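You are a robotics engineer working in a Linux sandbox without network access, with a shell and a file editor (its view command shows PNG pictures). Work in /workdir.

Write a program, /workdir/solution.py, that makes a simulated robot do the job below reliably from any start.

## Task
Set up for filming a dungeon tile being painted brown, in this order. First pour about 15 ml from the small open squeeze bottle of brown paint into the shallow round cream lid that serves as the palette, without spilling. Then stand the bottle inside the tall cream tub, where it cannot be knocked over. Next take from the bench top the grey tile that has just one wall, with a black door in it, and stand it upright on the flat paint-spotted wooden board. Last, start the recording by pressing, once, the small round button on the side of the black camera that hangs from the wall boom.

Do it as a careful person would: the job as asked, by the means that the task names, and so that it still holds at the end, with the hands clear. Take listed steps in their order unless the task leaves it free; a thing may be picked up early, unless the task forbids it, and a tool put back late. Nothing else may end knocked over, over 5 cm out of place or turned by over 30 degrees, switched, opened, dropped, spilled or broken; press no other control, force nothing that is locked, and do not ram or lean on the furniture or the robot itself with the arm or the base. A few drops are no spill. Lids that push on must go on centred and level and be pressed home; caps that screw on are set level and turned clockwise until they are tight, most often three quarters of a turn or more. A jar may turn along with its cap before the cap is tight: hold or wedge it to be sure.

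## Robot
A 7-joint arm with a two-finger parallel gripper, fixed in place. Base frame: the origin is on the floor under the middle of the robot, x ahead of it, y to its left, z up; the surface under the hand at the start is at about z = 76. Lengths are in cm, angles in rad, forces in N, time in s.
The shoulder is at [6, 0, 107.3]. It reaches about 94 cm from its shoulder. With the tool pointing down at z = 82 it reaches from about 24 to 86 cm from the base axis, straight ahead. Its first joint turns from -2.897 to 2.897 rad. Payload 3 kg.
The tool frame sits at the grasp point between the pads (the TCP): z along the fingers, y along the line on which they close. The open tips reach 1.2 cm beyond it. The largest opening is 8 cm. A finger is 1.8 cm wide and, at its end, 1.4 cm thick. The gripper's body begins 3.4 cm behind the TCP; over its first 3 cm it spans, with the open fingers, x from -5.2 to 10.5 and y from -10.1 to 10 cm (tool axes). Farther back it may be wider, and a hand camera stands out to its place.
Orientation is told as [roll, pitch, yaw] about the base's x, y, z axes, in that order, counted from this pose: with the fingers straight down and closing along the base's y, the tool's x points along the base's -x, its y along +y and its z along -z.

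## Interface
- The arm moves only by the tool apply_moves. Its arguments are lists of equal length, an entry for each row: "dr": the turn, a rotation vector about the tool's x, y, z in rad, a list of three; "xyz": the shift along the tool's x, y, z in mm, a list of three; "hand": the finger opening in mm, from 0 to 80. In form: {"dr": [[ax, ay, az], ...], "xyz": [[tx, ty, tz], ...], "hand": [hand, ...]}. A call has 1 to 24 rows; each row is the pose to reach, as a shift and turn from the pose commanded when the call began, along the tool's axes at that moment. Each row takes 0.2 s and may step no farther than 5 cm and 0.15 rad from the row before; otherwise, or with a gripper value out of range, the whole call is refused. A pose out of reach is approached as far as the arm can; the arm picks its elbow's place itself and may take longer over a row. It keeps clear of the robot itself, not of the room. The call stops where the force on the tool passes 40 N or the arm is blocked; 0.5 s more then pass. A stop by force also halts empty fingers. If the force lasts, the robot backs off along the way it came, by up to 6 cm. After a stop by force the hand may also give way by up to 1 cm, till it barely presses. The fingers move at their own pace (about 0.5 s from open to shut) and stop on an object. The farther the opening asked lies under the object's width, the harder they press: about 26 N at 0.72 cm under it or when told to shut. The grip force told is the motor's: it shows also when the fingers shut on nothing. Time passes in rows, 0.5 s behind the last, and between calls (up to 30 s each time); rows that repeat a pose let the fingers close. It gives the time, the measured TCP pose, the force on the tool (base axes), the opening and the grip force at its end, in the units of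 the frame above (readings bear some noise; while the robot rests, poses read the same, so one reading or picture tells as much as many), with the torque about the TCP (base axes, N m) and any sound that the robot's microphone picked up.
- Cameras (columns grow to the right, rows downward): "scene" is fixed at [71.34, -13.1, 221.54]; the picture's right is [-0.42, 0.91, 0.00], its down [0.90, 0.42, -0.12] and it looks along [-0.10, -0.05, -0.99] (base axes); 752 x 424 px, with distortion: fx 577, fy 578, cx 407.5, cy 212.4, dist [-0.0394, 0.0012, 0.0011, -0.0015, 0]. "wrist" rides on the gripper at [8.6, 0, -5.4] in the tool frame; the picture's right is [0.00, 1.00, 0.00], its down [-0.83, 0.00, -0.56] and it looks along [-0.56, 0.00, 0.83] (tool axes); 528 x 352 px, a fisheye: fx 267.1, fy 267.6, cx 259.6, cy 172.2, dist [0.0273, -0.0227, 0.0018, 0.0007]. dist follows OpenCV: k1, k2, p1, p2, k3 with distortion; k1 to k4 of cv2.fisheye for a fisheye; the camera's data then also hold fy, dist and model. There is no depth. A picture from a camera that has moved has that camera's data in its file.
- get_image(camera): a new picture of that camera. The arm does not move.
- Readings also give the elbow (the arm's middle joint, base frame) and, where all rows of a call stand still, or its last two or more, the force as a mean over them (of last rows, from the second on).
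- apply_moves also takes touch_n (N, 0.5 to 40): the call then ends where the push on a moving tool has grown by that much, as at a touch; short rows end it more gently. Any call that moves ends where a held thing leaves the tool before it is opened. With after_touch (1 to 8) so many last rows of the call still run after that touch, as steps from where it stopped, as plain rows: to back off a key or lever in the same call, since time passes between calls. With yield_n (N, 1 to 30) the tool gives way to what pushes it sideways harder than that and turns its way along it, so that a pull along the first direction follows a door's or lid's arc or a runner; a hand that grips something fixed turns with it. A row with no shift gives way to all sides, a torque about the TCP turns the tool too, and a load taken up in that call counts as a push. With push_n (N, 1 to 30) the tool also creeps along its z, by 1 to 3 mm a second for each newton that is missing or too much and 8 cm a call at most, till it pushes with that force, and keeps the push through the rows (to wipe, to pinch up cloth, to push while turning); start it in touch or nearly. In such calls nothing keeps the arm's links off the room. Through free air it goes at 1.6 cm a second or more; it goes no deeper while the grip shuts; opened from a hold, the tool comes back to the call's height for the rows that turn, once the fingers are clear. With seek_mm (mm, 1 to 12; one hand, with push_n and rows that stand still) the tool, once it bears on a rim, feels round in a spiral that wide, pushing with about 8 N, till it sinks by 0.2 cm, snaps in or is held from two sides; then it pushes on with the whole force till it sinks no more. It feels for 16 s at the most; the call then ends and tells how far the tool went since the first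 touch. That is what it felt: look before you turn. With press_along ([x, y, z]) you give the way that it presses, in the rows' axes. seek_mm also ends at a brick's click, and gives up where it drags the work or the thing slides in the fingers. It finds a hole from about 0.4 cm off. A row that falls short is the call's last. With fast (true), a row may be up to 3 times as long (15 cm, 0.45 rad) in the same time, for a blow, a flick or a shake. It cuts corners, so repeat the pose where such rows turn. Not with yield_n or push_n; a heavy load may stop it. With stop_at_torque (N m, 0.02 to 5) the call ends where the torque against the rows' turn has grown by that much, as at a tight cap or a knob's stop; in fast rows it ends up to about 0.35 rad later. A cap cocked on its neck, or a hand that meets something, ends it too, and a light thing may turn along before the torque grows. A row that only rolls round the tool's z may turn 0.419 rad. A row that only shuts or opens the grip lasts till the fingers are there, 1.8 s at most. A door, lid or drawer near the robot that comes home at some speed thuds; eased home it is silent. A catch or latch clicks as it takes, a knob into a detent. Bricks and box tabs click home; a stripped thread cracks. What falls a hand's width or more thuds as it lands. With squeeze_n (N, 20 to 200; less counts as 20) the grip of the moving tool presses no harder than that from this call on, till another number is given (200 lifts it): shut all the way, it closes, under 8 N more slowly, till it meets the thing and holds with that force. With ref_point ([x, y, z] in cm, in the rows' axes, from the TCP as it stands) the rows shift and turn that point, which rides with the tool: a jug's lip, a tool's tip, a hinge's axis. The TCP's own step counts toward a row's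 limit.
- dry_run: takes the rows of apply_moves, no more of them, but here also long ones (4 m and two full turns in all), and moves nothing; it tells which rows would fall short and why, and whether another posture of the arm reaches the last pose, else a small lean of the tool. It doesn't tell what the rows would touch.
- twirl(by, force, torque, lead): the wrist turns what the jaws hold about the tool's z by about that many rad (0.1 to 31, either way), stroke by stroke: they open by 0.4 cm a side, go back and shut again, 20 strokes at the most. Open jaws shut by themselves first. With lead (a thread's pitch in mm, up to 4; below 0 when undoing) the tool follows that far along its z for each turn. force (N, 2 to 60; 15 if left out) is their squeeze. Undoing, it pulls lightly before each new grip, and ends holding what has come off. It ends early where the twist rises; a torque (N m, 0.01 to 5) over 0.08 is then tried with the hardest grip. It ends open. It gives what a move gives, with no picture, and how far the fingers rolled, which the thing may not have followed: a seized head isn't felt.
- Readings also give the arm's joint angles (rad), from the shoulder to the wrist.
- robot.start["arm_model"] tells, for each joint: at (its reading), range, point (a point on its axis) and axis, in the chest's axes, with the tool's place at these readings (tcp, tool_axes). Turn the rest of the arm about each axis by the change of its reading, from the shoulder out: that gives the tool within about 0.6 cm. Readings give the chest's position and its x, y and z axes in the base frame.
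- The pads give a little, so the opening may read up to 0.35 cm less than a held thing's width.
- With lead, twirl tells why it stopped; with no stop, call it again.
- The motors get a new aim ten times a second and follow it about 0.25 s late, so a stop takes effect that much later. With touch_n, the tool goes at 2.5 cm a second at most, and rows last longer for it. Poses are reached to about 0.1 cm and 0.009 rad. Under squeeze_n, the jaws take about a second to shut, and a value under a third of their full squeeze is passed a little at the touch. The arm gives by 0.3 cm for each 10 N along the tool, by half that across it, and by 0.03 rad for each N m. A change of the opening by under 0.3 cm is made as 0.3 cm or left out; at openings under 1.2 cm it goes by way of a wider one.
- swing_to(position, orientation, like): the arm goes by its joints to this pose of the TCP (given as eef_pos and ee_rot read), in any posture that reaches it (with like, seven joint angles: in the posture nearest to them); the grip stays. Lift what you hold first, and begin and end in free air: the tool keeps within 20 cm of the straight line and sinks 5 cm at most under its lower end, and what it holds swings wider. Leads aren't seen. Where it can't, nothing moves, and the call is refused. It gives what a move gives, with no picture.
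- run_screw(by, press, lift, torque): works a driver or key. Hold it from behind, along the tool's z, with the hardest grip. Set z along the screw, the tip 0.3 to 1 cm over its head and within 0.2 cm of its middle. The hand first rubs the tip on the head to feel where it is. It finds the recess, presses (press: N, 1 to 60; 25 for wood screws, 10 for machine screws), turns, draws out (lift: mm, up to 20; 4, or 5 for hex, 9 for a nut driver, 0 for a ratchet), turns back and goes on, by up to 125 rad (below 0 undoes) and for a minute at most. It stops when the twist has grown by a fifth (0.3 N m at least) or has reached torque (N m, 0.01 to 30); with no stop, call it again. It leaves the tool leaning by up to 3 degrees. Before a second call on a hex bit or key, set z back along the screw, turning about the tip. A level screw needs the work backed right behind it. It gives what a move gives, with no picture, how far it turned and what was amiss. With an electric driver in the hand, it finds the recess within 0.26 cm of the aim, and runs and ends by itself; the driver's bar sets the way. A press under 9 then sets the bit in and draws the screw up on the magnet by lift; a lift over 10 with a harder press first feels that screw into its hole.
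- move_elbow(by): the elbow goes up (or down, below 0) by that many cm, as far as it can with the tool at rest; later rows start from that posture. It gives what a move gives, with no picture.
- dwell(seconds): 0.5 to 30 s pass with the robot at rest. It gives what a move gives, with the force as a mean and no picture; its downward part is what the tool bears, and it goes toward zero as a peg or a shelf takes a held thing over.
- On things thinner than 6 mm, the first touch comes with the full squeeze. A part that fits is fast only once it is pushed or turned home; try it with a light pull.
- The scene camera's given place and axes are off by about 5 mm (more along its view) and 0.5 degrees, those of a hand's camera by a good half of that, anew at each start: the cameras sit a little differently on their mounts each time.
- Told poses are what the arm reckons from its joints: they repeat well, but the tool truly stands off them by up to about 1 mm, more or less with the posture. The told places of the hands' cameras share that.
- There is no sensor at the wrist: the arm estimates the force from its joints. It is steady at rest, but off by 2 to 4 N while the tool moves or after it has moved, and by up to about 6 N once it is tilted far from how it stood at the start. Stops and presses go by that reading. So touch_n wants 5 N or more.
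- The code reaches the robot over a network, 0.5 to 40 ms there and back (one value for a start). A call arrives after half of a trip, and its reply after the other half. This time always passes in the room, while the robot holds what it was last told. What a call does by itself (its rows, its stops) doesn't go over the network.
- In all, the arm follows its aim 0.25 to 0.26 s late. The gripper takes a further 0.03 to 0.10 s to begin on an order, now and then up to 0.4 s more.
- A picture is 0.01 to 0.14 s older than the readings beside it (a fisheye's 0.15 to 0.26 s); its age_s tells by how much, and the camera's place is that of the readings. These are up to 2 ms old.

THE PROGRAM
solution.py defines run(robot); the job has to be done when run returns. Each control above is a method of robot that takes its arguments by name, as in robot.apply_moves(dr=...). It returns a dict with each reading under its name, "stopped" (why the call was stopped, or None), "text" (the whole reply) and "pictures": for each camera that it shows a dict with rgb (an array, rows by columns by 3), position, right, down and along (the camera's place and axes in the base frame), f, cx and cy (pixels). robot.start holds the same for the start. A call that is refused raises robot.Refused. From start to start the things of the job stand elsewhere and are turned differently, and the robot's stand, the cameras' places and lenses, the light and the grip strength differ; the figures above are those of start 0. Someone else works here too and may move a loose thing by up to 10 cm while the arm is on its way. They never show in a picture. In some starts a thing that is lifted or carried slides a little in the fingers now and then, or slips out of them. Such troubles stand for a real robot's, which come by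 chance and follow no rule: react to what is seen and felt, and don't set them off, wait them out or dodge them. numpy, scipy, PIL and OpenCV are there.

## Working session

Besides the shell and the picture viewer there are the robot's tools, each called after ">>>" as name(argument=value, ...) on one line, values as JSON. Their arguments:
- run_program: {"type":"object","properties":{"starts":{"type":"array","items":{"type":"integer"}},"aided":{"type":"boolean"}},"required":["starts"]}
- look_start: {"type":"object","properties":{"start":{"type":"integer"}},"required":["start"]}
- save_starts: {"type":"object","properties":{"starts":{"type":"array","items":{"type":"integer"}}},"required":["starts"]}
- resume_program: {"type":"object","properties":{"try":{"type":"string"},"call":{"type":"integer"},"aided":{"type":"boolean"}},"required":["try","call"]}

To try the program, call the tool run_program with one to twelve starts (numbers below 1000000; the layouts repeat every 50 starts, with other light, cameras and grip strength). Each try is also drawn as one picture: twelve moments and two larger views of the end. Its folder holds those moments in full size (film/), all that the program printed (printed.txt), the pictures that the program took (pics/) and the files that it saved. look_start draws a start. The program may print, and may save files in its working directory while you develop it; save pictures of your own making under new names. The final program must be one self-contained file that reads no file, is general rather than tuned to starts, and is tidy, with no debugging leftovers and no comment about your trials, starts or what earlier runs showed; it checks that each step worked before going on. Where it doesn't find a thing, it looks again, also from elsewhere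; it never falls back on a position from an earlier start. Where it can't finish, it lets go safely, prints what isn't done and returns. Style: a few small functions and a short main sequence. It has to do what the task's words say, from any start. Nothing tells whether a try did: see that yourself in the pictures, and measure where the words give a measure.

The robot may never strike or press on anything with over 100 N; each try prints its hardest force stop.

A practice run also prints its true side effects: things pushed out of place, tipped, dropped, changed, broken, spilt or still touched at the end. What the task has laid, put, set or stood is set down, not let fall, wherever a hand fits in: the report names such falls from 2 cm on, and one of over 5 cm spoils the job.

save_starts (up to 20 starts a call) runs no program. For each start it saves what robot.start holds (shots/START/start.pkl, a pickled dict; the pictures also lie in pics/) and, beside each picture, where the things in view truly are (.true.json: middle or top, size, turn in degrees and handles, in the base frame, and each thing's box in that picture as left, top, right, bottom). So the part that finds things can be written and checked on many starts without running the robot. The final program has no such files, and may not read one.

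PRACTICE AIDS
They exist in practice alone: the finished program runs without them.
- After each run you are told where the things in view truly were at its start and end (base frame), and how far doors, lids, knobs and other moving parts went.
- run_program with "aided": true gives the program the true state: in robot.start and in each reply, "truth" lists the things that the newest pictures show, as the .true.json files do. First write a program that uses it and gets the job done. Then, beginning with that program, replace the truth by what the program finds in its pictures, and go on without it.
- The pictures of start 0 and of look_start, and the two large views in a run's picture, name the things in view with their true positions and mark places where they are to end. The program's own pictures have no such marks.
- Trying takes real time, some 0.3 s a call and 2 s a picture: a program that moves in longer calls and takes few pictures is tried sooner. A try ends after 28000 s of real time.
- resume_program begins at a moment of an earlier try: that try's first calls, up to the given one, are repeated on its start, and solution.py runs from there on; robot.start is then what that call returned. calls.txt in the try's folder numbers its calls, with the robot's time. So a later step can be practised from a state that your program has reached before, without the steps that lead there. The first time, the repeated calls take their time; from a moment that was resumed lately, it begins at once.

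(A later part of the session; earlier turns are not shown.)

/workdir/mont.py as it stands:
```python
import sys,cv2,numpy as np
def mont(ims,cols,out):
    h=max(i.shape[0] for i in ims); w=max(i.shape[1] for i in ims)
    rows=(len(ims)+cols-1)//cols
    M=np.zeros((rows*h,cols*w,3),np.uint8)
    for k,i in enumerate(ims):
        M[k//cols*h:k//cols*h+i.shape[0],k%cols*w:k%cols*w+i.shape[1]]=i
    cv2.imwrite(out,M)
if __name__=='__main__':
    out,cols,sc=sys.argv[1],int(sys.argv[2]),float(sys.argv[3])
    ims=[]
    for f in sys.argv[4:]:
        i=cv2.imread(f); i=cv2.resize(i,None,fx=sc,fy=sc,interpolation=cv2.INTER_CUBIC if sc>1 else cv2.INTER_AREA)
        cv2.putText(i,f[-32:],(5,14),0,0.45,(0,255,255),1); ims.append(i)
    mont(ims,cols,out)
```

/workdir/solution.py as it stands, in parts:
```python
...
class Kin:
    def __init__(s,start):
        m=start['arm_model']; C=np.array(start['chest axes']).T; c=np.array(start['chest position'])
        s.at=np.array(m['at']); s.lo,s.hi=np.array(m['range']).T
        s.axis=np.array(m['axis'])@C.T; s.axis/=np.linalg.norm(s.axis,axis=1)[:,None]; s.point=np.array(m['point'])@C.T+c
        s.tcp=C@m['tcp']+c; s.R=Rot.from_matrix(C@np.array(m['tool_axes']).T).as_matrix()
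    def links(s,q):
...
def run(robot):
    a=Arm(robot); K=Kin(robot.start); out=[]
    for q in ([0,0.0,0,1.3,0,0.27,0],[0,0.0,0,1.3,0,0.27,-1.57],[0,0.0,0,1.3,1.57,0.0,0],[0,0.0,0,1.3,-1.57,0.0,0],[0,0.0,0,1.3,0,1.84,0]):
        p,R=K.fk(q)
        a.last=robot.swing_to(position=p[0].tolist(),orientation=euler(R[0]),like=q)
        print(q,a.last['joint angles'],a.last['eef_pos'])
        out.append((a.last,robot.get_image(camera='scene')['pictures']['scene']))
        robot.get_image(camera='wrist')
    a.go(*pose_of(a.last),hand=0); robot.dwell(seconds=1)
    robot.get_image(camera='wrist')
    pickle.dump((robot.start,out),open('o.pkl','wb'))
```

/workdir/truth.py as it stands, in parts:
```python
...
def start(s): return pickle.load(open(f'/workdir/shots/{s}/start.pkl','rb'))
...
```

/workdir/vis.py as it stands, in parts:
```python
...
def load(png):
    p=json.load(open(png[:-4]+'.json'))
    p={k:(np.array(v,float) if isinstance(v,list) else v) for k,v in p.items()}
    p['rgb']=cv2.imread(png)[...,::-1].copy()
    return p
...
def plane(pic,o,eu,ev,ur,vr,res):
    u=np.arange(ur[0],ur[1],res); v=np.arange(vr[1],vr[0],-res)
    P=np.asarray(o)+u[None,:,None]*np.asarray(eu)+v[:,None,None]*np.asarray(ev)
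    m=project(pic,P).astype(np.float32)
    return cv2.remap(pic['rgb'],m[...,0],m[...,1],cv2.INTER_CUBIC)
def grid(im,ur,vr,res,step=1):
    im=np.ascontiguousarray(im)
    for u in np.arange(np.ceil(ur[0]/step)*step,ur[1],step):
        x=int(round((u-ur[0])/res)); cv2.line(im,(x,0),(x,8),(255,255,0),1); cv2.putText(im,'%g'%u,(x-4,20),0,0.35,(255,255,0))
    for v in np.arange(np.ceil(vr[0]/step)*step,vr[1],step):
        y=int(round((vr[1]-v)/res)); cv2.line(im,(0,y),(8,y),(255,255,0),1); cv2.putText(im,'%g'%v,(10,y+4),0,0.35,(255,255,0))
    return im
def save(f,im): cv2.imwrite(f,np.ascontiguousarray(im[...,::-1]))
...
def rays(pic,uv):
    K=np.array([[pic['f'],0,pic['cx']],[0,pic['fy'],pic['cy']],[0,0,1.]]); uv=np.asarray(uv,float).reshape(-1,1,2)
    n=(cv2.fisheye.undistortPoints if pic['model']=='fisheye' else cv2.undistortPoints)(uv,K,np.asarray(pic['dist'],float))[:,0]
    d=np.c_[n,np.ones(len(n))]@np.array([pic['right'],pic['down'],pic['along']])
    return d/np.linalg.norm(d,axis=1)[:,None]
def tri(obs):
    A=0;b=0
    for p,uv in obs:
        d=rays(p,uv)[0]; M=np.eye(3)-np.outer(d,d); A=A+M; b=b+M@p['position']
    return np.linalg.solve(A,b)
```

View /workdir/v/a.png

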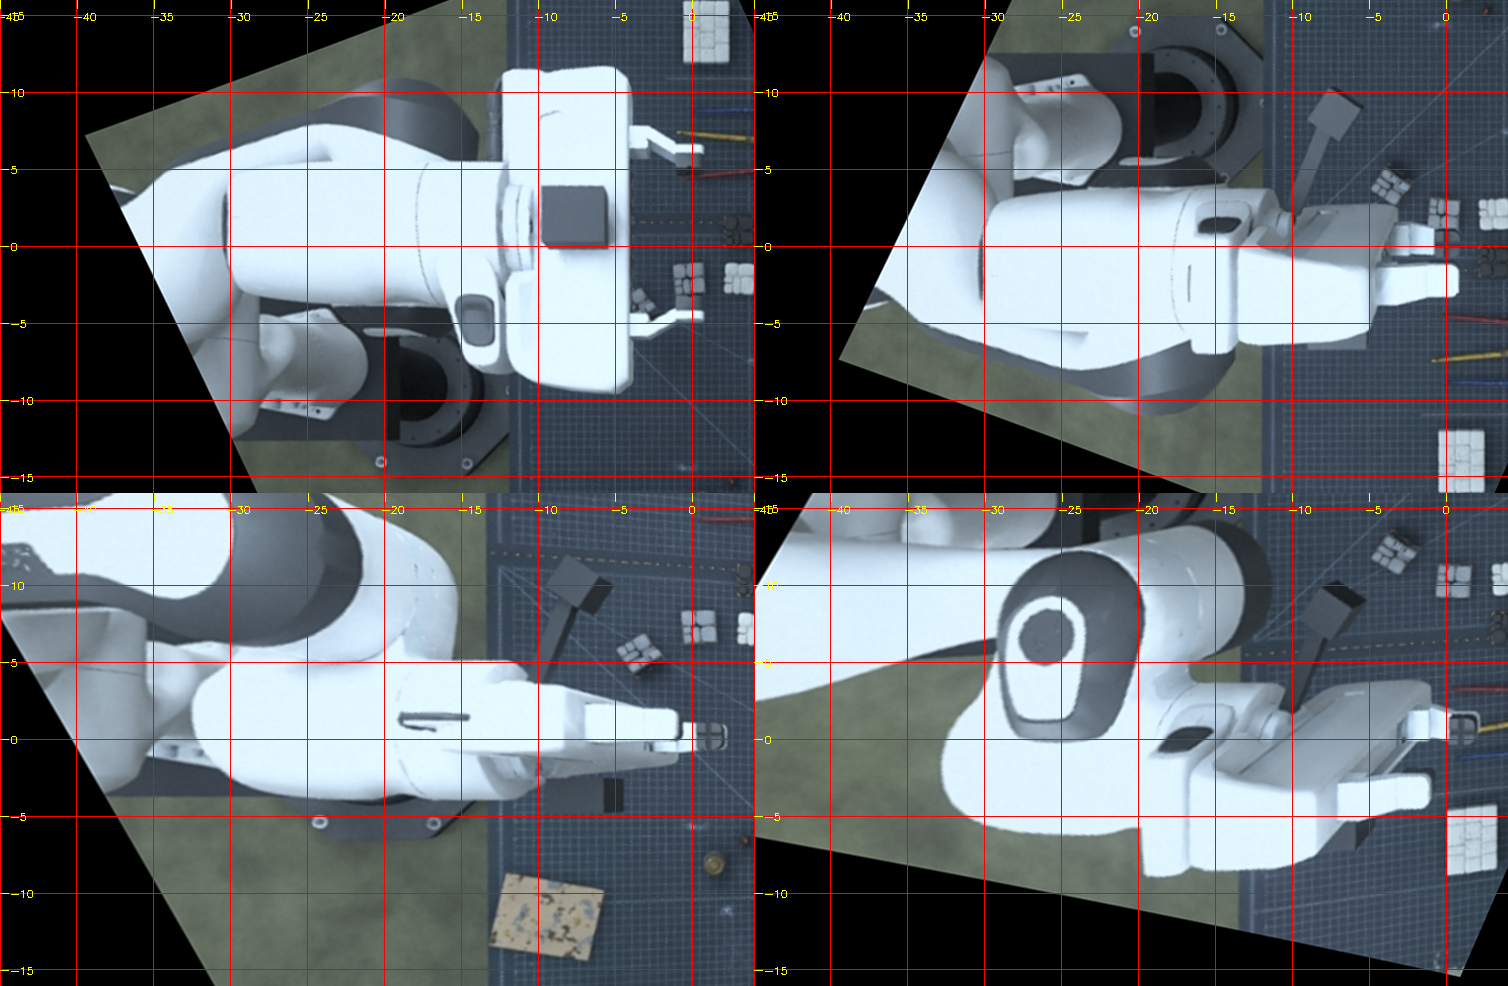

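```bash
cd /workdir; python3 -c "
from truth import *
L=lambda s:start(s)['pictures']['scene']
print('post foot',tri([(L(1),(535,75)),(L(8),(888-752,62)),(L(9),(645,553-424)),(L(12),(1420-752,952-848))]))
for s,uv in ((1,(565,0)),(9,(735,0)),(8,(790-752,0)),(12,(751,852-848))): 
    p=L(s);d=rays(p,uv)[0];print(p['position'],d.round(3),[(p['position']+d*(z-p['position'][2])/d[2]).round(0) for z in (100,120)])
"
mkdir -p src; cat > src/a_geom.py <<'E'
"""Pour paint into the palette lid, stand the bottle in the tub, put the doorway
tile on the board and press the record button of the hanging camera.

Lengths are in cm, angles in rad; poses are 4 x 4 matrices in the base frame."""
from itertools import product

import cv2
import numpy as np
from scipy.sparse.csgraph import dijkstra
from scipy.spatial import cKDTree
from scipy.spatial.transform import Rotation

BENCH = 76.0
DEG = np.pi / 180
DOWN = np.diag([-1.0, 1.0, -1.0, 1.0])
RANDOM = np.random.default_rng(0)


class Trouble(Exception):
    """A step can't be done."""


# ---------------------------------------------------------------- geometry

def shift(x=0.0, y=0.0, z=0.0):
    pose = np.eye(4)
    pose[:3, 3] = x, y, z
    return pose


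def turn(axis, angle):
    pose = np.eye(4)
    i, j = {"x": (1, 2), "y": (2, 0), "z": (0, 1)}[axis]
    pose[i, i] = pose[j, j] = np.cos(angle)
    pose[j, i], pose[i, j] = np.sin(angle), -np.sin(angle)
    return pose


def standing(place, z=BENCH):
    """The pose of a thing that stands at place = (x, y, yaw)."""
    return shift(place[0], place[1], z) @ turn("z", place[2])


def leaning(heading, lean):
    """The tool, turned from straight down until its fingers lean toward heading."""
    return turn("z", heading) @ turn("y", -lean) @ DOWN


def apply(pose, points):
    return np.asarray(points, float) @ pose[:3, :3].T + pose[:3, 3]


def between(a, b, count):
    """Poses on the straight way from a (left out) to b."""
    part = np.linspace(0, 1, count + 1)[1:, None]
    spin = Rotation.from_matrix(a[:3, :3].T @ b[:3, :3]).as_rotvec()
    poses = np.tile(np.eye(4), (count, 1, 1))
    poses[:, :3, :3] = a[:3, :3] @ Rotation.from_rotvec(part * spin).as_matrix()
    poses[:, :3, 3] = a[:3, 3] + part * (b[:3, 3] - a[:3, 3])
    return poses


def apart(a, b):
    """Distance and angle between two poses."""
    cos = (np.trace(a[:3, :3].T @ b[:3, :3]) - 1) / 2
    return np.linalg.norm(a[:3, 3] - b[:3, 3]), np.arccos(np.clip(cos, -1, 1))


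def rings(*profile, count=24):
    """Points on circles about the z axis, one circle for each (radius, height)."""
    a = np.linspace(0, 2 * np.pi, count, endpoint=False)
    return np.concatenate([np.c_[r * np.cos(a), r * np.sin(a), 0 * a + z] for r, z in profile])


def box(xs, ys, zs):
    return np.array(list(product(xs, ys, zs)), float)

E
cat > src/c_arm.py <<'E'

# ---------------------------------------------------------------- the arm

# Balls (x, y, z, radius) round the links, from the shoulder with all joints at zero ...
LINK_BALLS = {
    2: [(0, 0, 14, 7), (2, 0, 23, 7), (8.2, 4, 31.6, 7.5), (8.2, -4, 31.6, 7.5)],
    3: [(1, 0, 41, 7)],
    4: [(0, 0, 47, 6), (0, 4, 52, 5.5), (0, 7.5, 57, 4), (0, 8.5, 63, 4), (0, 5.5, 70, 6)],
    5: [(0, 0, 70, 5.5), (-8.8, 0, 66.5, 5.5), (-8.8, 0, 72, 5)],
}
# ... and round the hand and its camera, in the tool frame.
HAND_BALLS = [(0, y, z, 2.9) for y in (-8, -4, 0, 4, 8) for z in (-5.7, -9)] + [
    (-3.2, 0, -7, 3), (9.4, 0, -6.8, 2.5), (5.5, 0, -8.5, 1.6), (0, 0, -14, 5),
    (0, -6.5, -13.5, 3.2)]
REST = np.array([0, -0.3, 0, 2.0, 0, 1.4, -0.7])


class Arm:
    """Kinematics, clearance and movements of the robot."""

    def __init__(self, robot):
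        self.robot, self.now = robot, robot.start
        model = robot.start["arm_model"]
        chest = shift(*robot.start["chest position"])
        self.low, self.high = np.array(model["range"]).T
        self.axes, self.points = np.array(model["axis"]), apply(chest, model["point"])
        self.axes /= np.linalg.norm(self.axes, axis=1, keepdims=True)
        self.zero = np.array(model["at"])
        self.tool = chest @ shift(*model["tcp"])
        self.tool[:3, :3] = Rotation.from_matrix(np.transpose(model["tool_axes"])).as_matrix()
        straight = np.linalg.inv(self.links(np.zeros((1, 7)))[:, 0]) @ shift(*self.points[1])
        self.balls = [(j, apply(straight[j], np.array(b)[:, :3]), np.array(b)[:, 3])
                      for j, b in LINK_BALLS.items()]
        self.opening = 8.0
        self.load = np.zeros((0, 4))
        self.keep_up = None
        self.obstacles = cKDTree([[0, 0, 0]])

    @property
    def joints(self):
        return np.array(self.now["joint angles"])

    @property
    def pose(self):
        pose = shift(*self.now["eef_pos"])
        pose[:3, :3] = Rotation.from_euler("xyz", self.now["ee_rot"]).as_matrix()
        return pose @ DOWN

    def links(self, joints):
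        """For each joint and posture, how the link behind it has moved since the start."""
        moved = np.tile(np.eye(4), (7, len(joints), 1, 1))
        for j, (axis, point) in enumerate(zip(self.axes, self.points)):
            cross = np.cross(np.eye(3), axis)
            angle = (joints[:, j] - self.zero[j])[:, None, None]
            spin = np.eye(3) + np.sin(angle) * cross + (1 - np.cos(angle)) * (cross @ cross)
            moved[j, :, :3, :3], moved[j, :, :3, 3] = spin, point - spin @ point
            if j:
                moved[j] = moved[j - 1] @ moved[j]
        return moved

    def forward(self, joints):
        return self.links(np.atleast_2d(joints))[6] @ self.tool

    def solve(self, poses, joints, rounds):
        """Least-change inverse kinematics; gives the postures and which of them are there."""
        for _ in range(rounds):
            links = self.links(joints)
            tool = links[6] @ self.tool
            axes = np.einsum("jnab,jb->nja", links[:, :, :3, :3], self.axes)
            points = np.einsum("jnab,jb->nja", links[:, :, :3], np.c_[self.points, np.ones(7)])
            rates = np.concatenate([np.cross(axes, tool[:, None, :3, 3] - points) / 30, axes], 2)
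            spin = Rotation.from_matrix(poses[:, :3, :3] @ tool[:, :3, :3].swapaxes(1, 2))
            error = np.c_[(poses - tool)[:, :3, 3] / 30, spin.as_rotvec()]
            damped = rates.swapaxes(1, 2) @ rates + 5e-4 * np.eye(6)
            step = (rates @ np.linalg.solve(damped, error[..., None]))[..., 0]
            step /= np.maximum(1, abs(step).max(1, keepdims=True) / 0.4)
            joints = np.clip(joints + step, self.low + 0.05, self.high - 0.05)
        return joints, np.linalg.norm(error, axis=1) < 4e-3

    def clearance(self, joints):
        """The least room between arm, hand and load and what is round them, for each posture."""
        links = self.links(joints)
        half = self.opening / 2
        fingers = [(0, s * (half + y), z, r) for s in (-1, 1)
                   for y, z, r in ((0.7, 0.2, 1.1), (1.4, -2.2, 1.3))]
        hand = np.concatenate([HAND_BALLS, fingers, self.load])
        balls = self.balls + [(6, apply(self.tool, hand[:, :3]), hand[:, 3])]
        at = np.concatenate([c @ links[j, :, :3, :3].swapaxes(1, 2) + links[j, :, None, :3, 3]
                             for j, c, _ in balls], 1)
        radii = np.concatenate([r for _, _, r in balls])
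        room = np.minimum(self.obstacles.query(at, distance_upper_bound=14)[0], 14)
        room = np.minimum(room, at[..., 2] - BENCH + 1)
        trunk = at - self.points[1]
        trunk[..., 2] = np.maximum(trunk[..., 2] - 10, 0)
        room[:, 10:] = np.minimum(room, np.linalg.norm(trunk, axis=2) - 12)[:, 10:]
        return (room - radii).min(1)

    def rate(self, ways, joints, enough):
        """Follows ways of poses from these postures; gives their least room and their strain."""
        room, strain = np.full(len(ways), float(enough)), np.zeros(len(ways))
        joints, alive = joints.copy(), np.arange(len(ways))
        for step in range(ways.shape[1]):
            new, there = self.solve(ways[alive, step], joints[alive], 5)
            there &= abs(new - joints[alive]).max(1) < 0.7
            joints[alive] = new
            slack = np.minimum(new - self.low, self.high - new).min(1)
            slack = np.minimum(slack, new[:, 3] - 0.45)
            strain[alive] = np.maximum(strain[alive], np.maximum(0, 0.3 - slack) * 10)
            room[alive] = np.where(there & (slack > 0.08), np.minimum(room[alive], self.clearance(new)), -99)
            alive = alive[room[alive] > -1]
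            if not len(alive):
                break
        return room, strain

    def plan(self, ways, costs=0.0, need=0.5, enough=3.0, tries=4):
        """Ranks ways (lists of poses) by room, ease and cost; gives (number, first posture)s."""
        ways = np.array(ways)
        number = np.tile(np.arange(len(ways)), tries)
        seeds = np.tile(REST, (len(number), 1))
        seeds[:, 0] = np.arctan2(ways[number, 0, 1, 3], ways[number, 0, 0, 3])
        seeds += RANDOM.normal(size=seeds.shape) * [0.3, 0.3, 0.4, 0.3, 0.8, 0.5, 1.3]
        seeds[:len(ways)] = self.joints
        joints, there = self.solve(ways[number, 0], seeds, 25)
        number, joints = number[there], joints[there]
        if not len(number):
            return []
        room, strain = self.rate(ways[number], joints, enough)
        cost = ((costs + np.zeros(len(ways)))[number] - room + strain + 0.3 * abs(joints[:, 2])
                + 0.25 * np.linalg.norm(joints - self.joints, axis=1))
        self.last_plan = room, strain, cost
        return [(number[k], joints[k]) for k in np.argsort(cost) if room[k] >= need]

    def spare(self, joints):
        """Clearance, but none where the load would lean too far."""
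        room = self.clearance(joints)
        if self.keep_up is not None:
            up = self.forward(joints)[:, 2, :3] @ self.keep_up
            room[up < np.cos(50 * DEG)] = -99
        return room

    def route(self, goal, margin=3.0):
        """Postures that lead clear of everything to goal (a lazy road map), or None."""
        ends = np.array([self.joints, goal])
        spread = np.array([0.5, 0.4, 0.4, 0.4, 0.6, 0.5, 0.8]) * RANDOM.uniform(0.15, 1, (2500, 1))
        nodes = ends[0] + RANDOM.uniform(-0.1, 1.1, (2500, 1)).clip(0, 1) * (goal - ends[0])
        nodes = np.clip(nodes + RANDOM.normal(size=nodes.shape) * spread, self.low + 0.1, self.high - 0.1)
        nodes = np.r_[ends, nodes[self.spare(nodes) > margin + 1][:250]]
        length = np.linalg.norm((nodes[:, None] - nodes) * [2, 2, 1.5, 1.5, 1, 1, 0.7], axis=2)
        cost, checked = length + 0.15 * length ** 2 + 0.3, set()
        cost[0, 1] = cost[1, 0] = length[0, 1] + 0.01
        tight = np.minimum(self.clearance(ends) - 0.3, margin)
        for _ in range(400):
            before, path = dijkstra(cost, indices=1, return_predecessors=True)[1], [0]
            while path[-1] > 1 or len(path) == 1:
                path.append(before[path[-1]])
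            if path[-1] < 0:
                return None
            for a, b in set(zip(path, path[1:])) - checked:
                part = np.linspace(0, 1, int(length[a, b] / 0.06) + 3)
                need = np.interp(part, [0, 1], [tight[k] if k < 2 else margin for k in (a, b)])
                need = np.minimum(margin, need + np.minimum(part, 1 - part) * length[a, b] * 2)
                if (self.spare(nodes[a] + part[:, None] * (nodes[b] - nodes[a])) < need).any():
                    cost[a, b] = cost[b, a] = np.inf
                else:
                    checked.add((a, b))
            if checked >= set(zip(path, path[1:])):
                return nodes[path]
        return None

    def swing(self, joints):
        pose = self.forward(joints)[0]
        angles = Rotation.from_matrix((pose @ DOWN)[:3, :3]).as_euler("xyz")
        self.now = self.robot.swing_to(position=pose[:3, 3].tolist(), orientation=angles.tolist(),
                                       like=joints.tolist())
        if self.now["stopped"]:
            raise Trouble("the arm was stopped on its way: " + self.now["stopped"])

    def go(self, ways, costs=0.0, **options):
        """Takes the arm to the first pose of the best of these ways and gives its number."""
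        for number, joints in self.plan(ways, costs, **options)[:6]:
            path = self.route(joints)
            if path is not None:
                for a, b in zip(path, path[1:]):
                    for posture in np.linspace(a, b, int(abs(b - a).max() / 0.7) + 2)[1:]:
                        self.swing(posture)
                return number
        raise Trouble("no clear way for the arm")

    def move(self, *goals, step=2.5, swivel=0.1, rest=1, **options):
        """Moves the tool straight through these poses; tells why it was stopped, if so."""
        rows = [self.pose]
        for goal in goals:
            distance, angle = apart(rows[-1], goal)
            rows += list(between(rows[-1], goal, int(max(distance / step, angle / swivel)) + 1))
        rows = rows[1:] + rows[-1:] * rest
        for k in range(0, len(rows), 24):
            steps = np.linalg.inv(self.pose) @ rows[k:k + 24]
            self.now = self.robot.apply_moves(
                dr=Rotation.from_matrix(steps[:, :3, :3]).as_rotvec().tolist(),
                xyz=(steps[:, :3, 3] * 10).tolist(), hand=[self.opening * 10] * len(steps), **options)
            if self.now["stopped"]:
                break
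        return self.now["stopped"]

    def picture(self, camera="wrist"):
        return self.robot.get_image(camera=camera)["pictures"][camera]

E
cat > dev_world.py <<'E'
def dev_obstacles(key,yaw,T,skip=()):
    F=standing([key[0],key[1],yaw],0)
    def cyl(x,y,r,h,z0=76): return rings(*[(r*k,z) for z in np.arange(z0,z0+h+.01,h/np.ceil(h/1.2)) for k in (1,)],(r/2,z0+h),count=max(12,int(r*5)))+[x,y,0]
    def rod(a,b,r): return np.concatenate([rings((r,0),count=8)+p for p in np.linspace(a,b,40)])
    P=[rod([1,-2.4,105],[4.9,-4,146],2),rod([4.9,-4,143],[64,-5,154],2),
       apply(turn('z',np.radians(19)),box(np.linspace(-6.5,3.8,8),np.linspace(-5.6,1,6),np.linspace(100,105.5,5))),
       cyl(21.5,-4,4,9),cyl(5,-8,3.6,6),cyl(8,-27,2,13),cyl(14,26,1,4),cyl(42,34,3,22),cyl(32,-31,6,28),box(np.arange(-25,10,2.),[-48],np.arange(76,106,2.))]
    P=[apply(F,p) for p in P]
    for n,(r,h) in dict(bottle=(1.6,10.1),lid=(2.9,1.8),tub=(3.7,8),tile=(3.5,5.9)).items():
        if n not in skip: P.append(cyl(*T[n]['centre'][:2],r,h))
    return cKDTree(np.concatenate(P))
SH={'earth stone paint bottle':'bottle','palette lid':'lid','cream mixing tub':'tub','single doorway tile':'tile','drying board':'board','overhead camera record key':'key','overhead camera':'cam'}
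def dev_truth(r): return {SH.get(t['name'],t['name']):t for t in r['truth']}
def dev_bench(T):
    q=np.pi/4
    if 'key' in T:
        a=T['key']['axis']; y=np.round((np.arctan2(a[1],a[0])-np.arctan2(-.94,.33))/q)*q
        return np.array(T['key']['centre']),y
    a=T['cam']['axis']; y=np.round((np.arctan2(a[1],a[0])-np.arctan2(-.31,-.9))/q)*q
    return np.array(T['cam']['centre'])+apply(turn('z',y),[1.7,2.9,0.8]),y
E
cat > ex4.py <<'E'
import pickle,time
def pour_pose(lid,psi,phi,th,G):
    h=max(4.2,10.1*np.cos(th)+1.05*np.sin(th)+1.8)
    return shift(lid[0],lid[1],BENCH+h)@turn('z',psi)@shift(-0.6)@turn('y',th)@shift(-0.55,0,-10.1)@turn('z',phi)@G
def run(robot):
    arm=Arm(robot); T=dev_truth(robot.start); key,yaw=dev_bench(T); log=[]
    def snap(n):
        r=robot.get_image(camera='wrist'); log.append((n,arm.now,r)); 
        t=dev_truth(r); print(n,arm.now['time_s'],arm.now['force'],arm.now['finger_gap'],{k:v for k,v in t.get('bottle',{}).items() if k not in('name','size','box','foot_top_z')},{k:v for k,v in t.get('lid',{}).items() if k not in('name','size','box','centre','yaw','tilt','foot_top_z')})
    arm.obstacles=dev_obstacles(key,yaw,T,['bottle'])
    b=T['bottle']['centre']; a=40*DEG; G=shift(0,0,6.9)@leaning(0,a)
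    hs=np.arange(0,360,15)*DEG
    ways=[[standing([b[0],b[1],h])@G@shift(0,0,-d) for d in (9,6,3,0)] for h in hs]
    t0=time.time(); k=arm.go(ways); print(k,time.time()-t0)
    snap('pre'); arm.move(ways[k][-1]); snap('at')
    arm.opening=0; arm.move(arm.pose,rest=6,squeeze_n=20); snap('grip')
    arm.move(shift(0,0,8)@arm.pose); snap('up')
    Gi=np.linalg.inv(G); arm.load=np.c_[apply(Gi,[[0,0,z] for z in (1.4,3.2,5,7)]),[1.9]*4]; arm.keep_up=Gi[:3,2]
    l=T['lid']['centre']
    C=list(product(hs,[-15*DEG,0,15*DEG]))
    ways=[[pour_pose(l,p,f,th*DEG,G) for th in (30,45,60,75,90)] for p,f in C]
    t0=time.time(); k=arm.go(ways,[abs(f)*3 for p,f in C]); print(k,C[k],time.time()-t0)
    snap('over')
    P=lambda th:pour_pose(l,*C[k],th*DEG,G)
    arm.move(P(45),P(55)); snap('55')
    for th in range(58,85,2):
        arm.move(P(th),swivel=0.03); snap('%d'%th)
        arm.now=robot.dwell(seconds=2); snap('%d+2'%th)
    arm.move(P(70),P(55),P(40),shift(0,0,3)@P(20),shift(0,0,3)@P(0)); snap('back')
    arm.move(arm.pose@shift(0,0,-8)); snap('back2')
    pickle.dump(log,open('log.pkl','wb'))
E
cat src/a_geom.py src/c_arm.py dev_world.py ex4.py > solution.py
```

```text
post foot [-15.28229136  17.09608913  77.52838104]
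[ 22.7  101.88 213.7 ] [-0.272 -0.602 -0.751] [array([-18.,  11., 100.]), array([-11.,  27., 120.])]
[ 70.21  49.39 182.93] [-0.759 -0.314 -0.57 ] [array([-40.,   4., 100.]), array([-14.,  15., 120.])]
[ 49.49  26.45 189.22] [-0.62  -0.077 -0.781] [array([-21.,  18., 100.]), array([ -5.,  20., 120.])]
[ 75.97  19.3  187.24] [-0.772 -0.046 -0.634] [array([-30.,  13., 100.]), array([ -6.,  14., 120.])]
```

>>> run_program(starts=[24], aided=true)

```text
start 24: the program ran to its end; ended at 78 s after 76 calls; force stops 0; side effects: earth stone is still touched; picture: runs/007_start24/film.png
truly, at the start (base frame, cm): earth stone paint bottle middle [31.9, 56.2, 81.1], turned -120.0 degrees; palette lid middle [56.5, 41.5, 76.9], turned 133.0 degrees; cream mixing tub middle [73.0, 57.1, 80.0], turned 151.0 degrees; single doorway tile middle [51.6, 61.1, 78.9], turned -68.0 degrees; drying board middle [21.5, 42.9, 76.3], turned 13.0 degrees; overhead camera middle [55.6, 21.6, 102.7], turned to -35.0 degrees (shut -35.0, open 35.0)
truly, at the end (base frame, cm): earth stone paint bottle middle [62.5, 39.8, 92.0], turned -75.0 degrees; palette lid middle [56.5, 41.5, 76.9], turned 133.0 degrees; cream mixing tub middle [73.0, 57.1, 80.0], turned 151.0 degrees; single doorway tile middle [51.6, 61.1, 78.9], turned -68.0 degrees; drying board middle [21.5, 42.9, 76.3], turned 13.0 degrees; rinse water cup middle [71.1, 37.8, 81.0], turned -44.0 degrees; overhead camera middle [55.6, 21.6, 102.7], turned to -35.0 degrees (shut -35.0, open 35.0); corner doorway tile middle [64.1, 22.8, 78.9], turned -155.0 degrees; earth stone paint bottle cap middle [46.0, 53.0, 77.9], turned -45.0 degrees; fine paint brush middle [70.6, 12.6, 76.3], turned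 131.0 degrees; clear mixing cup middle [86.4, 60.1, 83.8], turned -45.0 degrees; gold paint bottle middle [78.7, 68.6, 86.4], turned -9.0 degrees; clear mixing cup middle [86.4, 60.1, 82.4], turned -45.0 degrees; clear mixing cup middle [86.4, 60.1, 81.0], turned -45.0 degrees; clear drip cup middle [78.4, 69.9, 81.0], turned -45.0 degrees; blue acrylic bottle cap middle [59.3, 76.8, 96.5], turned -62.0 degrees
truly, parts that move: overhead camera turns from -35 (shut) to 35 (open) degrees: -35 at the start, -35 to -35 on the way, -35 at the end
, 81.7], 'yaw': -89.0, 'tilt': 60} {}
60+2 27.7 [-0.1, 0.4, 0.4] 3.12 {'centre': [61.5, 40.2, 81.7], 'yaw': -89.0, 'tilt': 60} {}
62 28.9 [-0.3, 0.0, 0.6] 3.12 {'centre': [61.5, 40.2, 81.6], 'yaw': -90.0, 'tilt': 62} {}
62+2 31.4 [-0.3, 0.0, 0.6] 3.12 {'centre': [61.5, 40.1, 81.6], 'yaw': -90.0, 'tilt': 62} {}
64 32.6 [-0.7, -0.2, -0.6] 3.12 {'centre': [61.6, 40.1, 81.4], 'yaw': -91.0, 'tilt': 64} {}
64+2 35.1 [-0.7, -0.3, -0.6] 3.12 {'centre': [61.6, 40.1, 81.4], 'yaw': -91.0, 'tilt': 64} {}
66 36.3 [-0.9, 0.4, 0.4] 3.12 {'centre': [61.7, 40.1, 81.3], 'yaw': -92.0, 'tilt': 66} {}
66+2 38.8 [-0.9, 0.3, 0.5] 3.12 {'centre': [61.7, 40.1, 81.3], 'yaw': -92.0, 'tilt': 66} {}
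68 40.0 [0.7, 1.2, 0.2] 3.12 {'centre': [61.7, 40.1, 81.2], 'yaw': -93.0, 'tilt': 68} {}
68+2 42.5 [0.6, 1.1, 0.2] 3.12 {'centre': [61.8, 40.1, 81.2], 'yaw': -93.0, 'tilt': 68} {}
70 43.7 [-0.1, 0.9, 0.5] 3.12 {'centre': [61.8, 40.1, 81.0], 'yaw': -93.0, 'tilt': 70} {}
70+2 46.3 [-0.1, 0.9, 0.5] 3.12 {'centre': [61.8, 40.1, 81.0], 'yaw': -93.0, 'tilt': 70} {}
72 47.4 [0.6, 0.7, -0.7] 3.12 {'centre': [61.9, 40.1, 80.9], 'yaw': -95.0, 'tilt': 72} {}
72+2 50.0 [0.6, 0.6, -0.7] 3.12 {'centre': [61.9, 40.1, 80.9], 'yaw': -95.0, 'tilt': 72} {}
74 51.1 [0.0, 1.3, -0.5] 3.12 {'centre': [61.8, 40.1, 80.7], 'yaw': -96.0, 'tilt': 74} {}
74+2 53.7 [-0.2, 1.0, -0.6] 3.12 {'centre': [61.8, 40.0, 80.7], 'yaw': -96.0, 'tilt': 74} {}
76 54.8 [1.0, 1.1, 0.3] 3.12 {'centre': [61.9, 40.0, 80.5], 'yaw': -97.0, 'tilt': 76} {}
76+2 57.4 [1.0, 1.1, 0.3] 3.12 {'centre': [61.9, 40.0, 80.5], 'yaw': -97.0, 'tilt': 76} {}
78 58.5 [-0.1, 1.9, 0.6] 3.12 {'centre': [61.9, 40.1, 80.4], 'yaw': -98.0, 'tilt': 78} {}
78+2 61.1 [-0.1, 1.9, 0.6] 3.12 {'centre': [61.9, 40.1, 80.4], 'yaw': -98.0, 'tilt': 78} {}
80 62.3 [1.0, 0.8, 0.7] 3.12 {'centre': [61.9, 40.0, 80.2], 'yaw': -99.0, 'tilt': 80} {}
80+2 64.8 [1.1, 0.8, 0.8] 3.12 {'centre': [61.9, 40.0, 80.2], 'yaw': -99.0, 'tilt': 80} {}
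82 66.0 [0.8, 1.0, -0.6] 3.12 {'centre': [62.0, 40.1, 80.1], 'yaw': -100.0, 'tilt': 82} {}
82+2 68.5 [0.9, 1.0, -0.6] 3.12 {'centre': [62.0, 40.1, 80.1], 'yaw': -100.0, 'tilt': 82} {}
84 69.7 [1.2, 1.9, 0.0] 3.12 {'centre': [61.9, 40.0, 80.2], 'yaw': -102.0, 'tilt': 84} {}
84+2 72.2 [1.1, 1.9, 0.0] 3.12 {'centre': [61.9, 40.0, 80.2], 'yaw': -102.0, 'tilt': 84} {}
back 76.4 [-0.2, -1.3, 1.2] 3.12 {'centre': [57.6, 41.2, 85.9], 'yaw': -75.0, 'tilt': 0} {}
back2 78.1 [-0.9, 0.4, -0.5] 3.12 {'centre': [62.5, 39.8, 92.0], 'yaw': -75.0, 'tilt': 0} {}
```

```bash
cd /workdir; head -9 runs/007_start24/printed.txt | cut -c1-200; cat > m3.py <<'E'
import sys,pickle,cv2,numpy as np
from mont import mont
log=pickle.load(open(sys.argv[1]+'/log.pkl','rb'))
ims=[]
for n,r,p in log:
    if n in sys.argv[3:]:
        i=p['pictures']['wrist']['rgb'][...,::-1].copy()
        i=cv2.resize(i[:,120:400],None,fx=1.4,fy=1.4,interpolation=cv2.INTER_CUBIC); cv2.putText(i,n,(5,14),0,0.5,(0,255,255),1); ims.append(i)
mont(ims,int(sys.argv[2]),'v/a.png')
E
python3 m3.py runs/007_start24 4 grip up over 55 70+2 74+2 78+2 80+2 82+2 84+2 back back2
```

```text
8 2.7966535091400146
pre 6.4 [-0.2, 0.6, 2.6] 8.0 {'centre': [31.9, 56.2, 81.1], 'yaw': -120.0, 'tilt': 0} {}
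at 8.0 [0.0, -0.4, 2.5] 8.0 {'centre': [31.9, 56.2, 81.1], 'yaw': -120.0, 'tilt': 0} {}
grip 11.9 [0.0, -0.3, 2.6] 3.12 {'centre': [31.9, 56.2, 81.1], 'yaw': -120.0, 'tilt': 0} {}
up 13.5 [-0.7, 0.6, 0.8] 3.12 {'centre': [31.9, 56.2, 89.1], 'yaw': -120.0, 'tilt': 0} {}
34 (np.float64(2.8797932657906435), 0) 6.955207586288452
over 17.6 [-0.8, 0.5, 0.5] 3.12 {'centre': [59.9, 40.6, 83.0], 'yaw': -79.0, 'tilt': 30} {}
55 20.1 [-0.5, 0.8, 0.2] 3.12 {'centre': [61.4, 40.2, 81.9], 'yaw': -86.0, 'tilt': 54} {}
58 21.4 [-0.3, 0.3, -0.1] 3.12 {'centre': [61.5, 40.1, 81.8], 'yaw': -88.0, 'tilt': 58} {}
```

View /workdir/v/a.png

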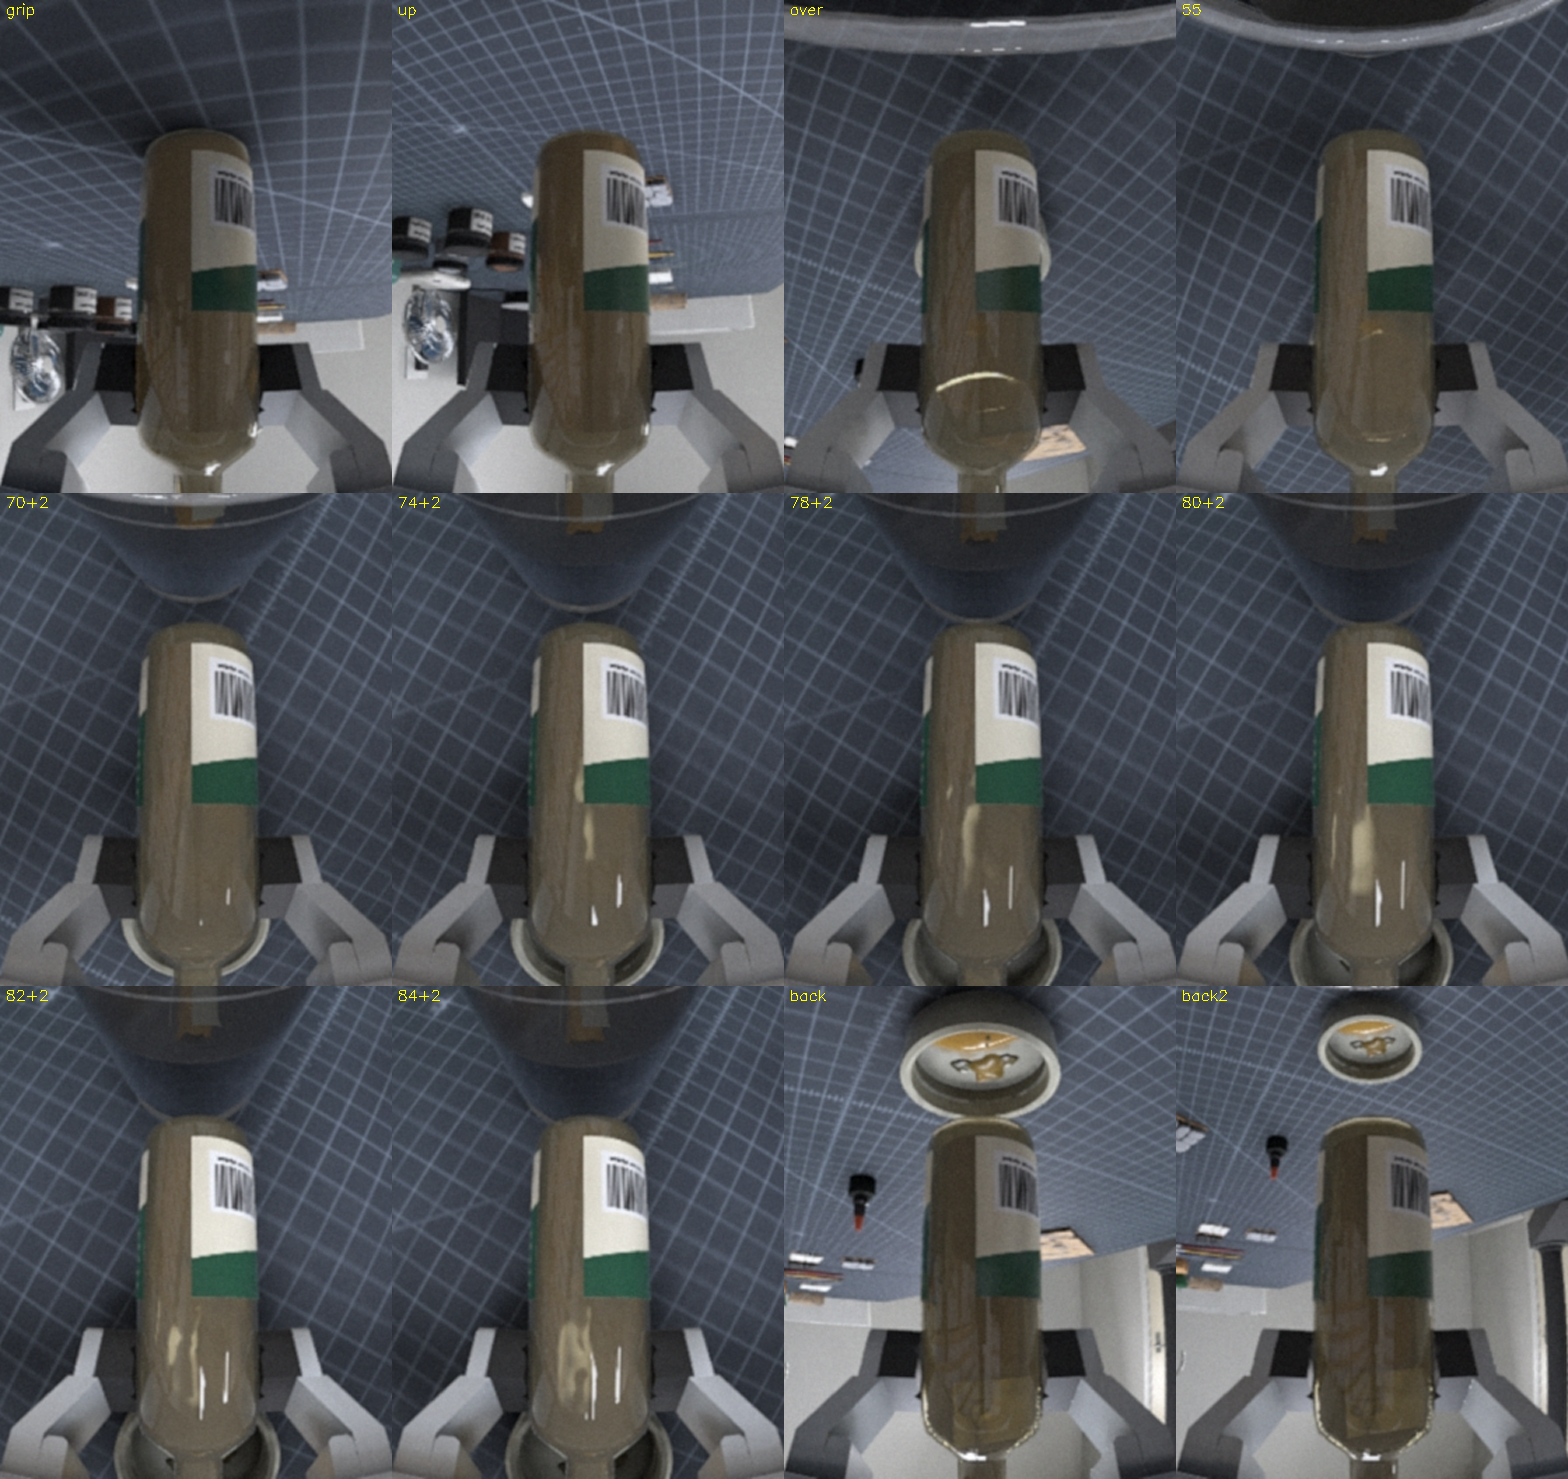

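```bash
cd /workdir; cat > m4.py <<'E'
import sys,pickle
from vis import *
exec(open('src/a_geom.py').read())
from scipy.spatial.transform import Rotation
def pose(r):
    p=shift(*r['eef_pos']); p[:3,:3]=Rotation.from_euler('xyz',r['ee_rot']).as_matrix(); return p@DOWN
log={n:(r,p['pictures']['wrist']) for n,r,p in pickle.load(open(sys.argv[1]+'/log.pkl','rb'))}
G=shift(0,0,6.9)@leaning(0,40*DEG)
ims=[]
for n in ('at','up','over','back','back2'):
    r,p=log[n]; B=pose(r)@np.linalg.inv(G)
    ims.append(grid(plane(p,B[:3,3]-1.5*B[:3,0],-B[:3,1],B[:3,2],(-2,2),(3,10),0.0125),(-2,2),(3,10),0.0125))
t=np.hstack(ims)
ims=[grid(plane(log[n][1],[56.5,41.5,77.8],[1,0,0],[0,1,0],(-4,4),(-3.5,3.5),0.015),(-4,4),(-3.5,3.5),0.015) for n in ('84+2','back','back2')]
u=np.hstack(ims); w=min(t.shape[1],u.shape[1])
save('v/a.png',np.clip(1.5*np.vstack([t[:,:w],u[:,:w]/1.5]),0,255).astype(np.uint8))
E
python3 m4.py runs/007_start24
```

```text
(no output)
```

View /workdir/v/a.png

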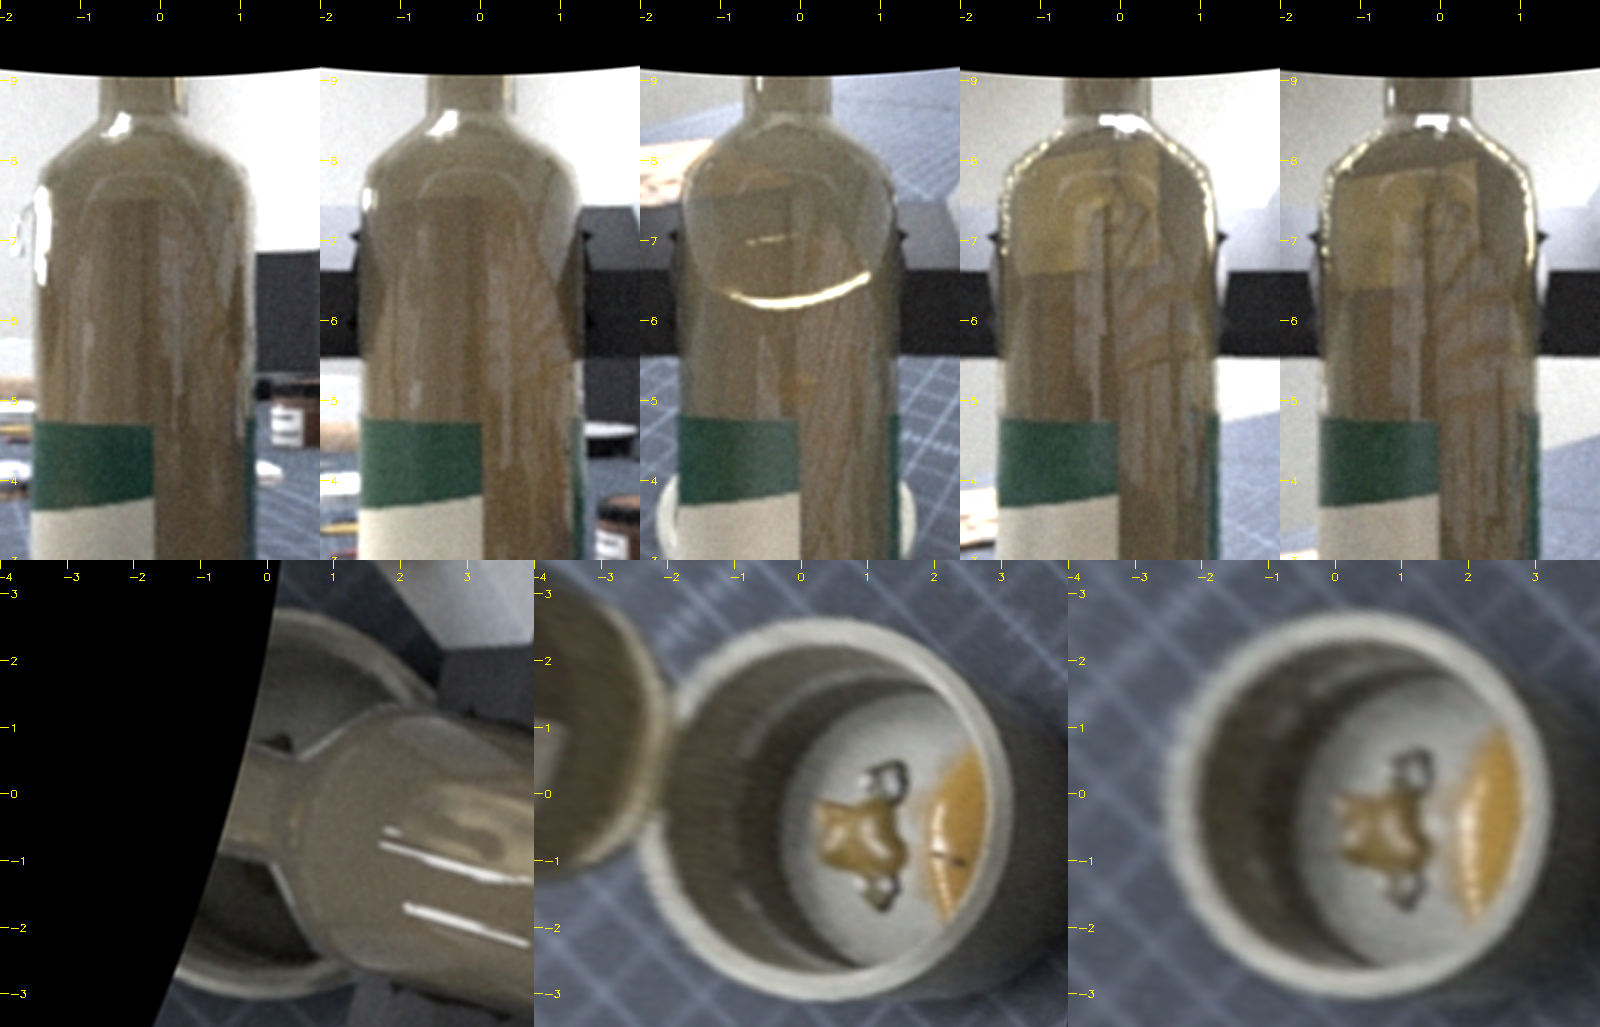

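```bash
cd /workdir; sed -n '8,16p' runs/007_start24/calls.txt | tr '\n' ';'; cat > ex5.py <<'E'
import pickle,time
def pour_pose(lid,psi,phi,th,G):
    h=max(4.2,10.1*np.cos(th)+1.05*np.sin(th)+1.8)
    return shift(lid[0],lid[1],BENCH+h)@turn('z',psi)@shift(-0.3)@turn('y',th)@shift(-0.55,0,-10.1)@turn('z',phi)@G
def run(robot):
    arm=Arm(robot); T=dev_truth(robot.start); key,yaw=dev_bench(T); log=[]
    def snap(n):
        r=robot.get_image(camera='wrist'); log.append((n,arm.now,r)); 
        t=dev_truth(r); print(n,arm.now['time_s'],arm.now['force'],arm.now['finger_gap'],t.get('bottle',{}).get('tilt'),{k:v for k,v in t.get('lid',{}).items() if k not in('name','size','box','centre','yaw','tilt','foot_top_z')})
    arm.obstacles=dev_obstacles(key,yaw,T,['bottle'])
    b=T['bottle']['centre']; a=45*DEG; G=shift(0,0,6.9)@leaning(0,a)
    hs=np.arange(0,360,15)*DEG
    ways=[[standing([b[0],b[1],h])@G@shift(0,0,-d) for d in (9,6,3,0)] for h in hs]
    k=arm.go(ways)
    arm.move(ways[k][-1]); snap('at')
    arm.opening=0; arm.move(arm.pose,rest=6,squeeze_n=20); snap('grip')
    arm.move(shift(0,0,8)@arm.pose); snap('up')
    Gi=np.linalg.inv(G); arm.load=np.c_[apply(Gi,[[0,0,z] for z in (1.4,3.2,5,7)]),[1.9]*4]; arm.keep_up=Gi[:3,2]
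    l=T['lid']['centre']
    C=list(product(hs,[-15*DEG,0,15*DEG]))
    look=lambda p:shift(l[0],l[1],BENCH+4)@turn('z',p)@shift(2.5)@turn('y',45*DEG)@G
    ways=[[look(p)]+[pour_pose(l,p,f,th*DEG,G) for th in (45,60,75,90,102)] for p,f in C]
    k=arm.go(ways,[abs(f)*3 for p,f in C]); print(k,C[k],[x.max() for x in arm.last_plan])
    snap('L0')
    P=lambda th:pour_pose(l,*C[k],th*DEG,G)
    for i,(th,t) in enumerate([(84,4),(84,12),(90,4),(90,4),(95,4),(95,4),(100,4),(100,4)]):
        arm.move(P(45),P(60),P(75),P(th)); snap('a%d'%i)
        arm.now=robot.dwell(seconds=t); snap('b%d'%i)
        arm.move(P(75),P(60),P(45),look(C[k][0])); snap('L%d'%(i+1))
    pickle.dump(log,open('log.pkl','wb'))
E
cat src/a_geom.py src/c_arm.py dev_world.py ex5.py > solution.py
```

```text
8 11.9 s apply_moves;9 11.9 s get_image;10 13.5 s apply_moves;11 13.5 s get_image;12 16.2 s swing_to;13 17.6 s swing_to;14 17.6 s get_image;15 20.1 s apply_moves;16 20.1 s get_image;
```

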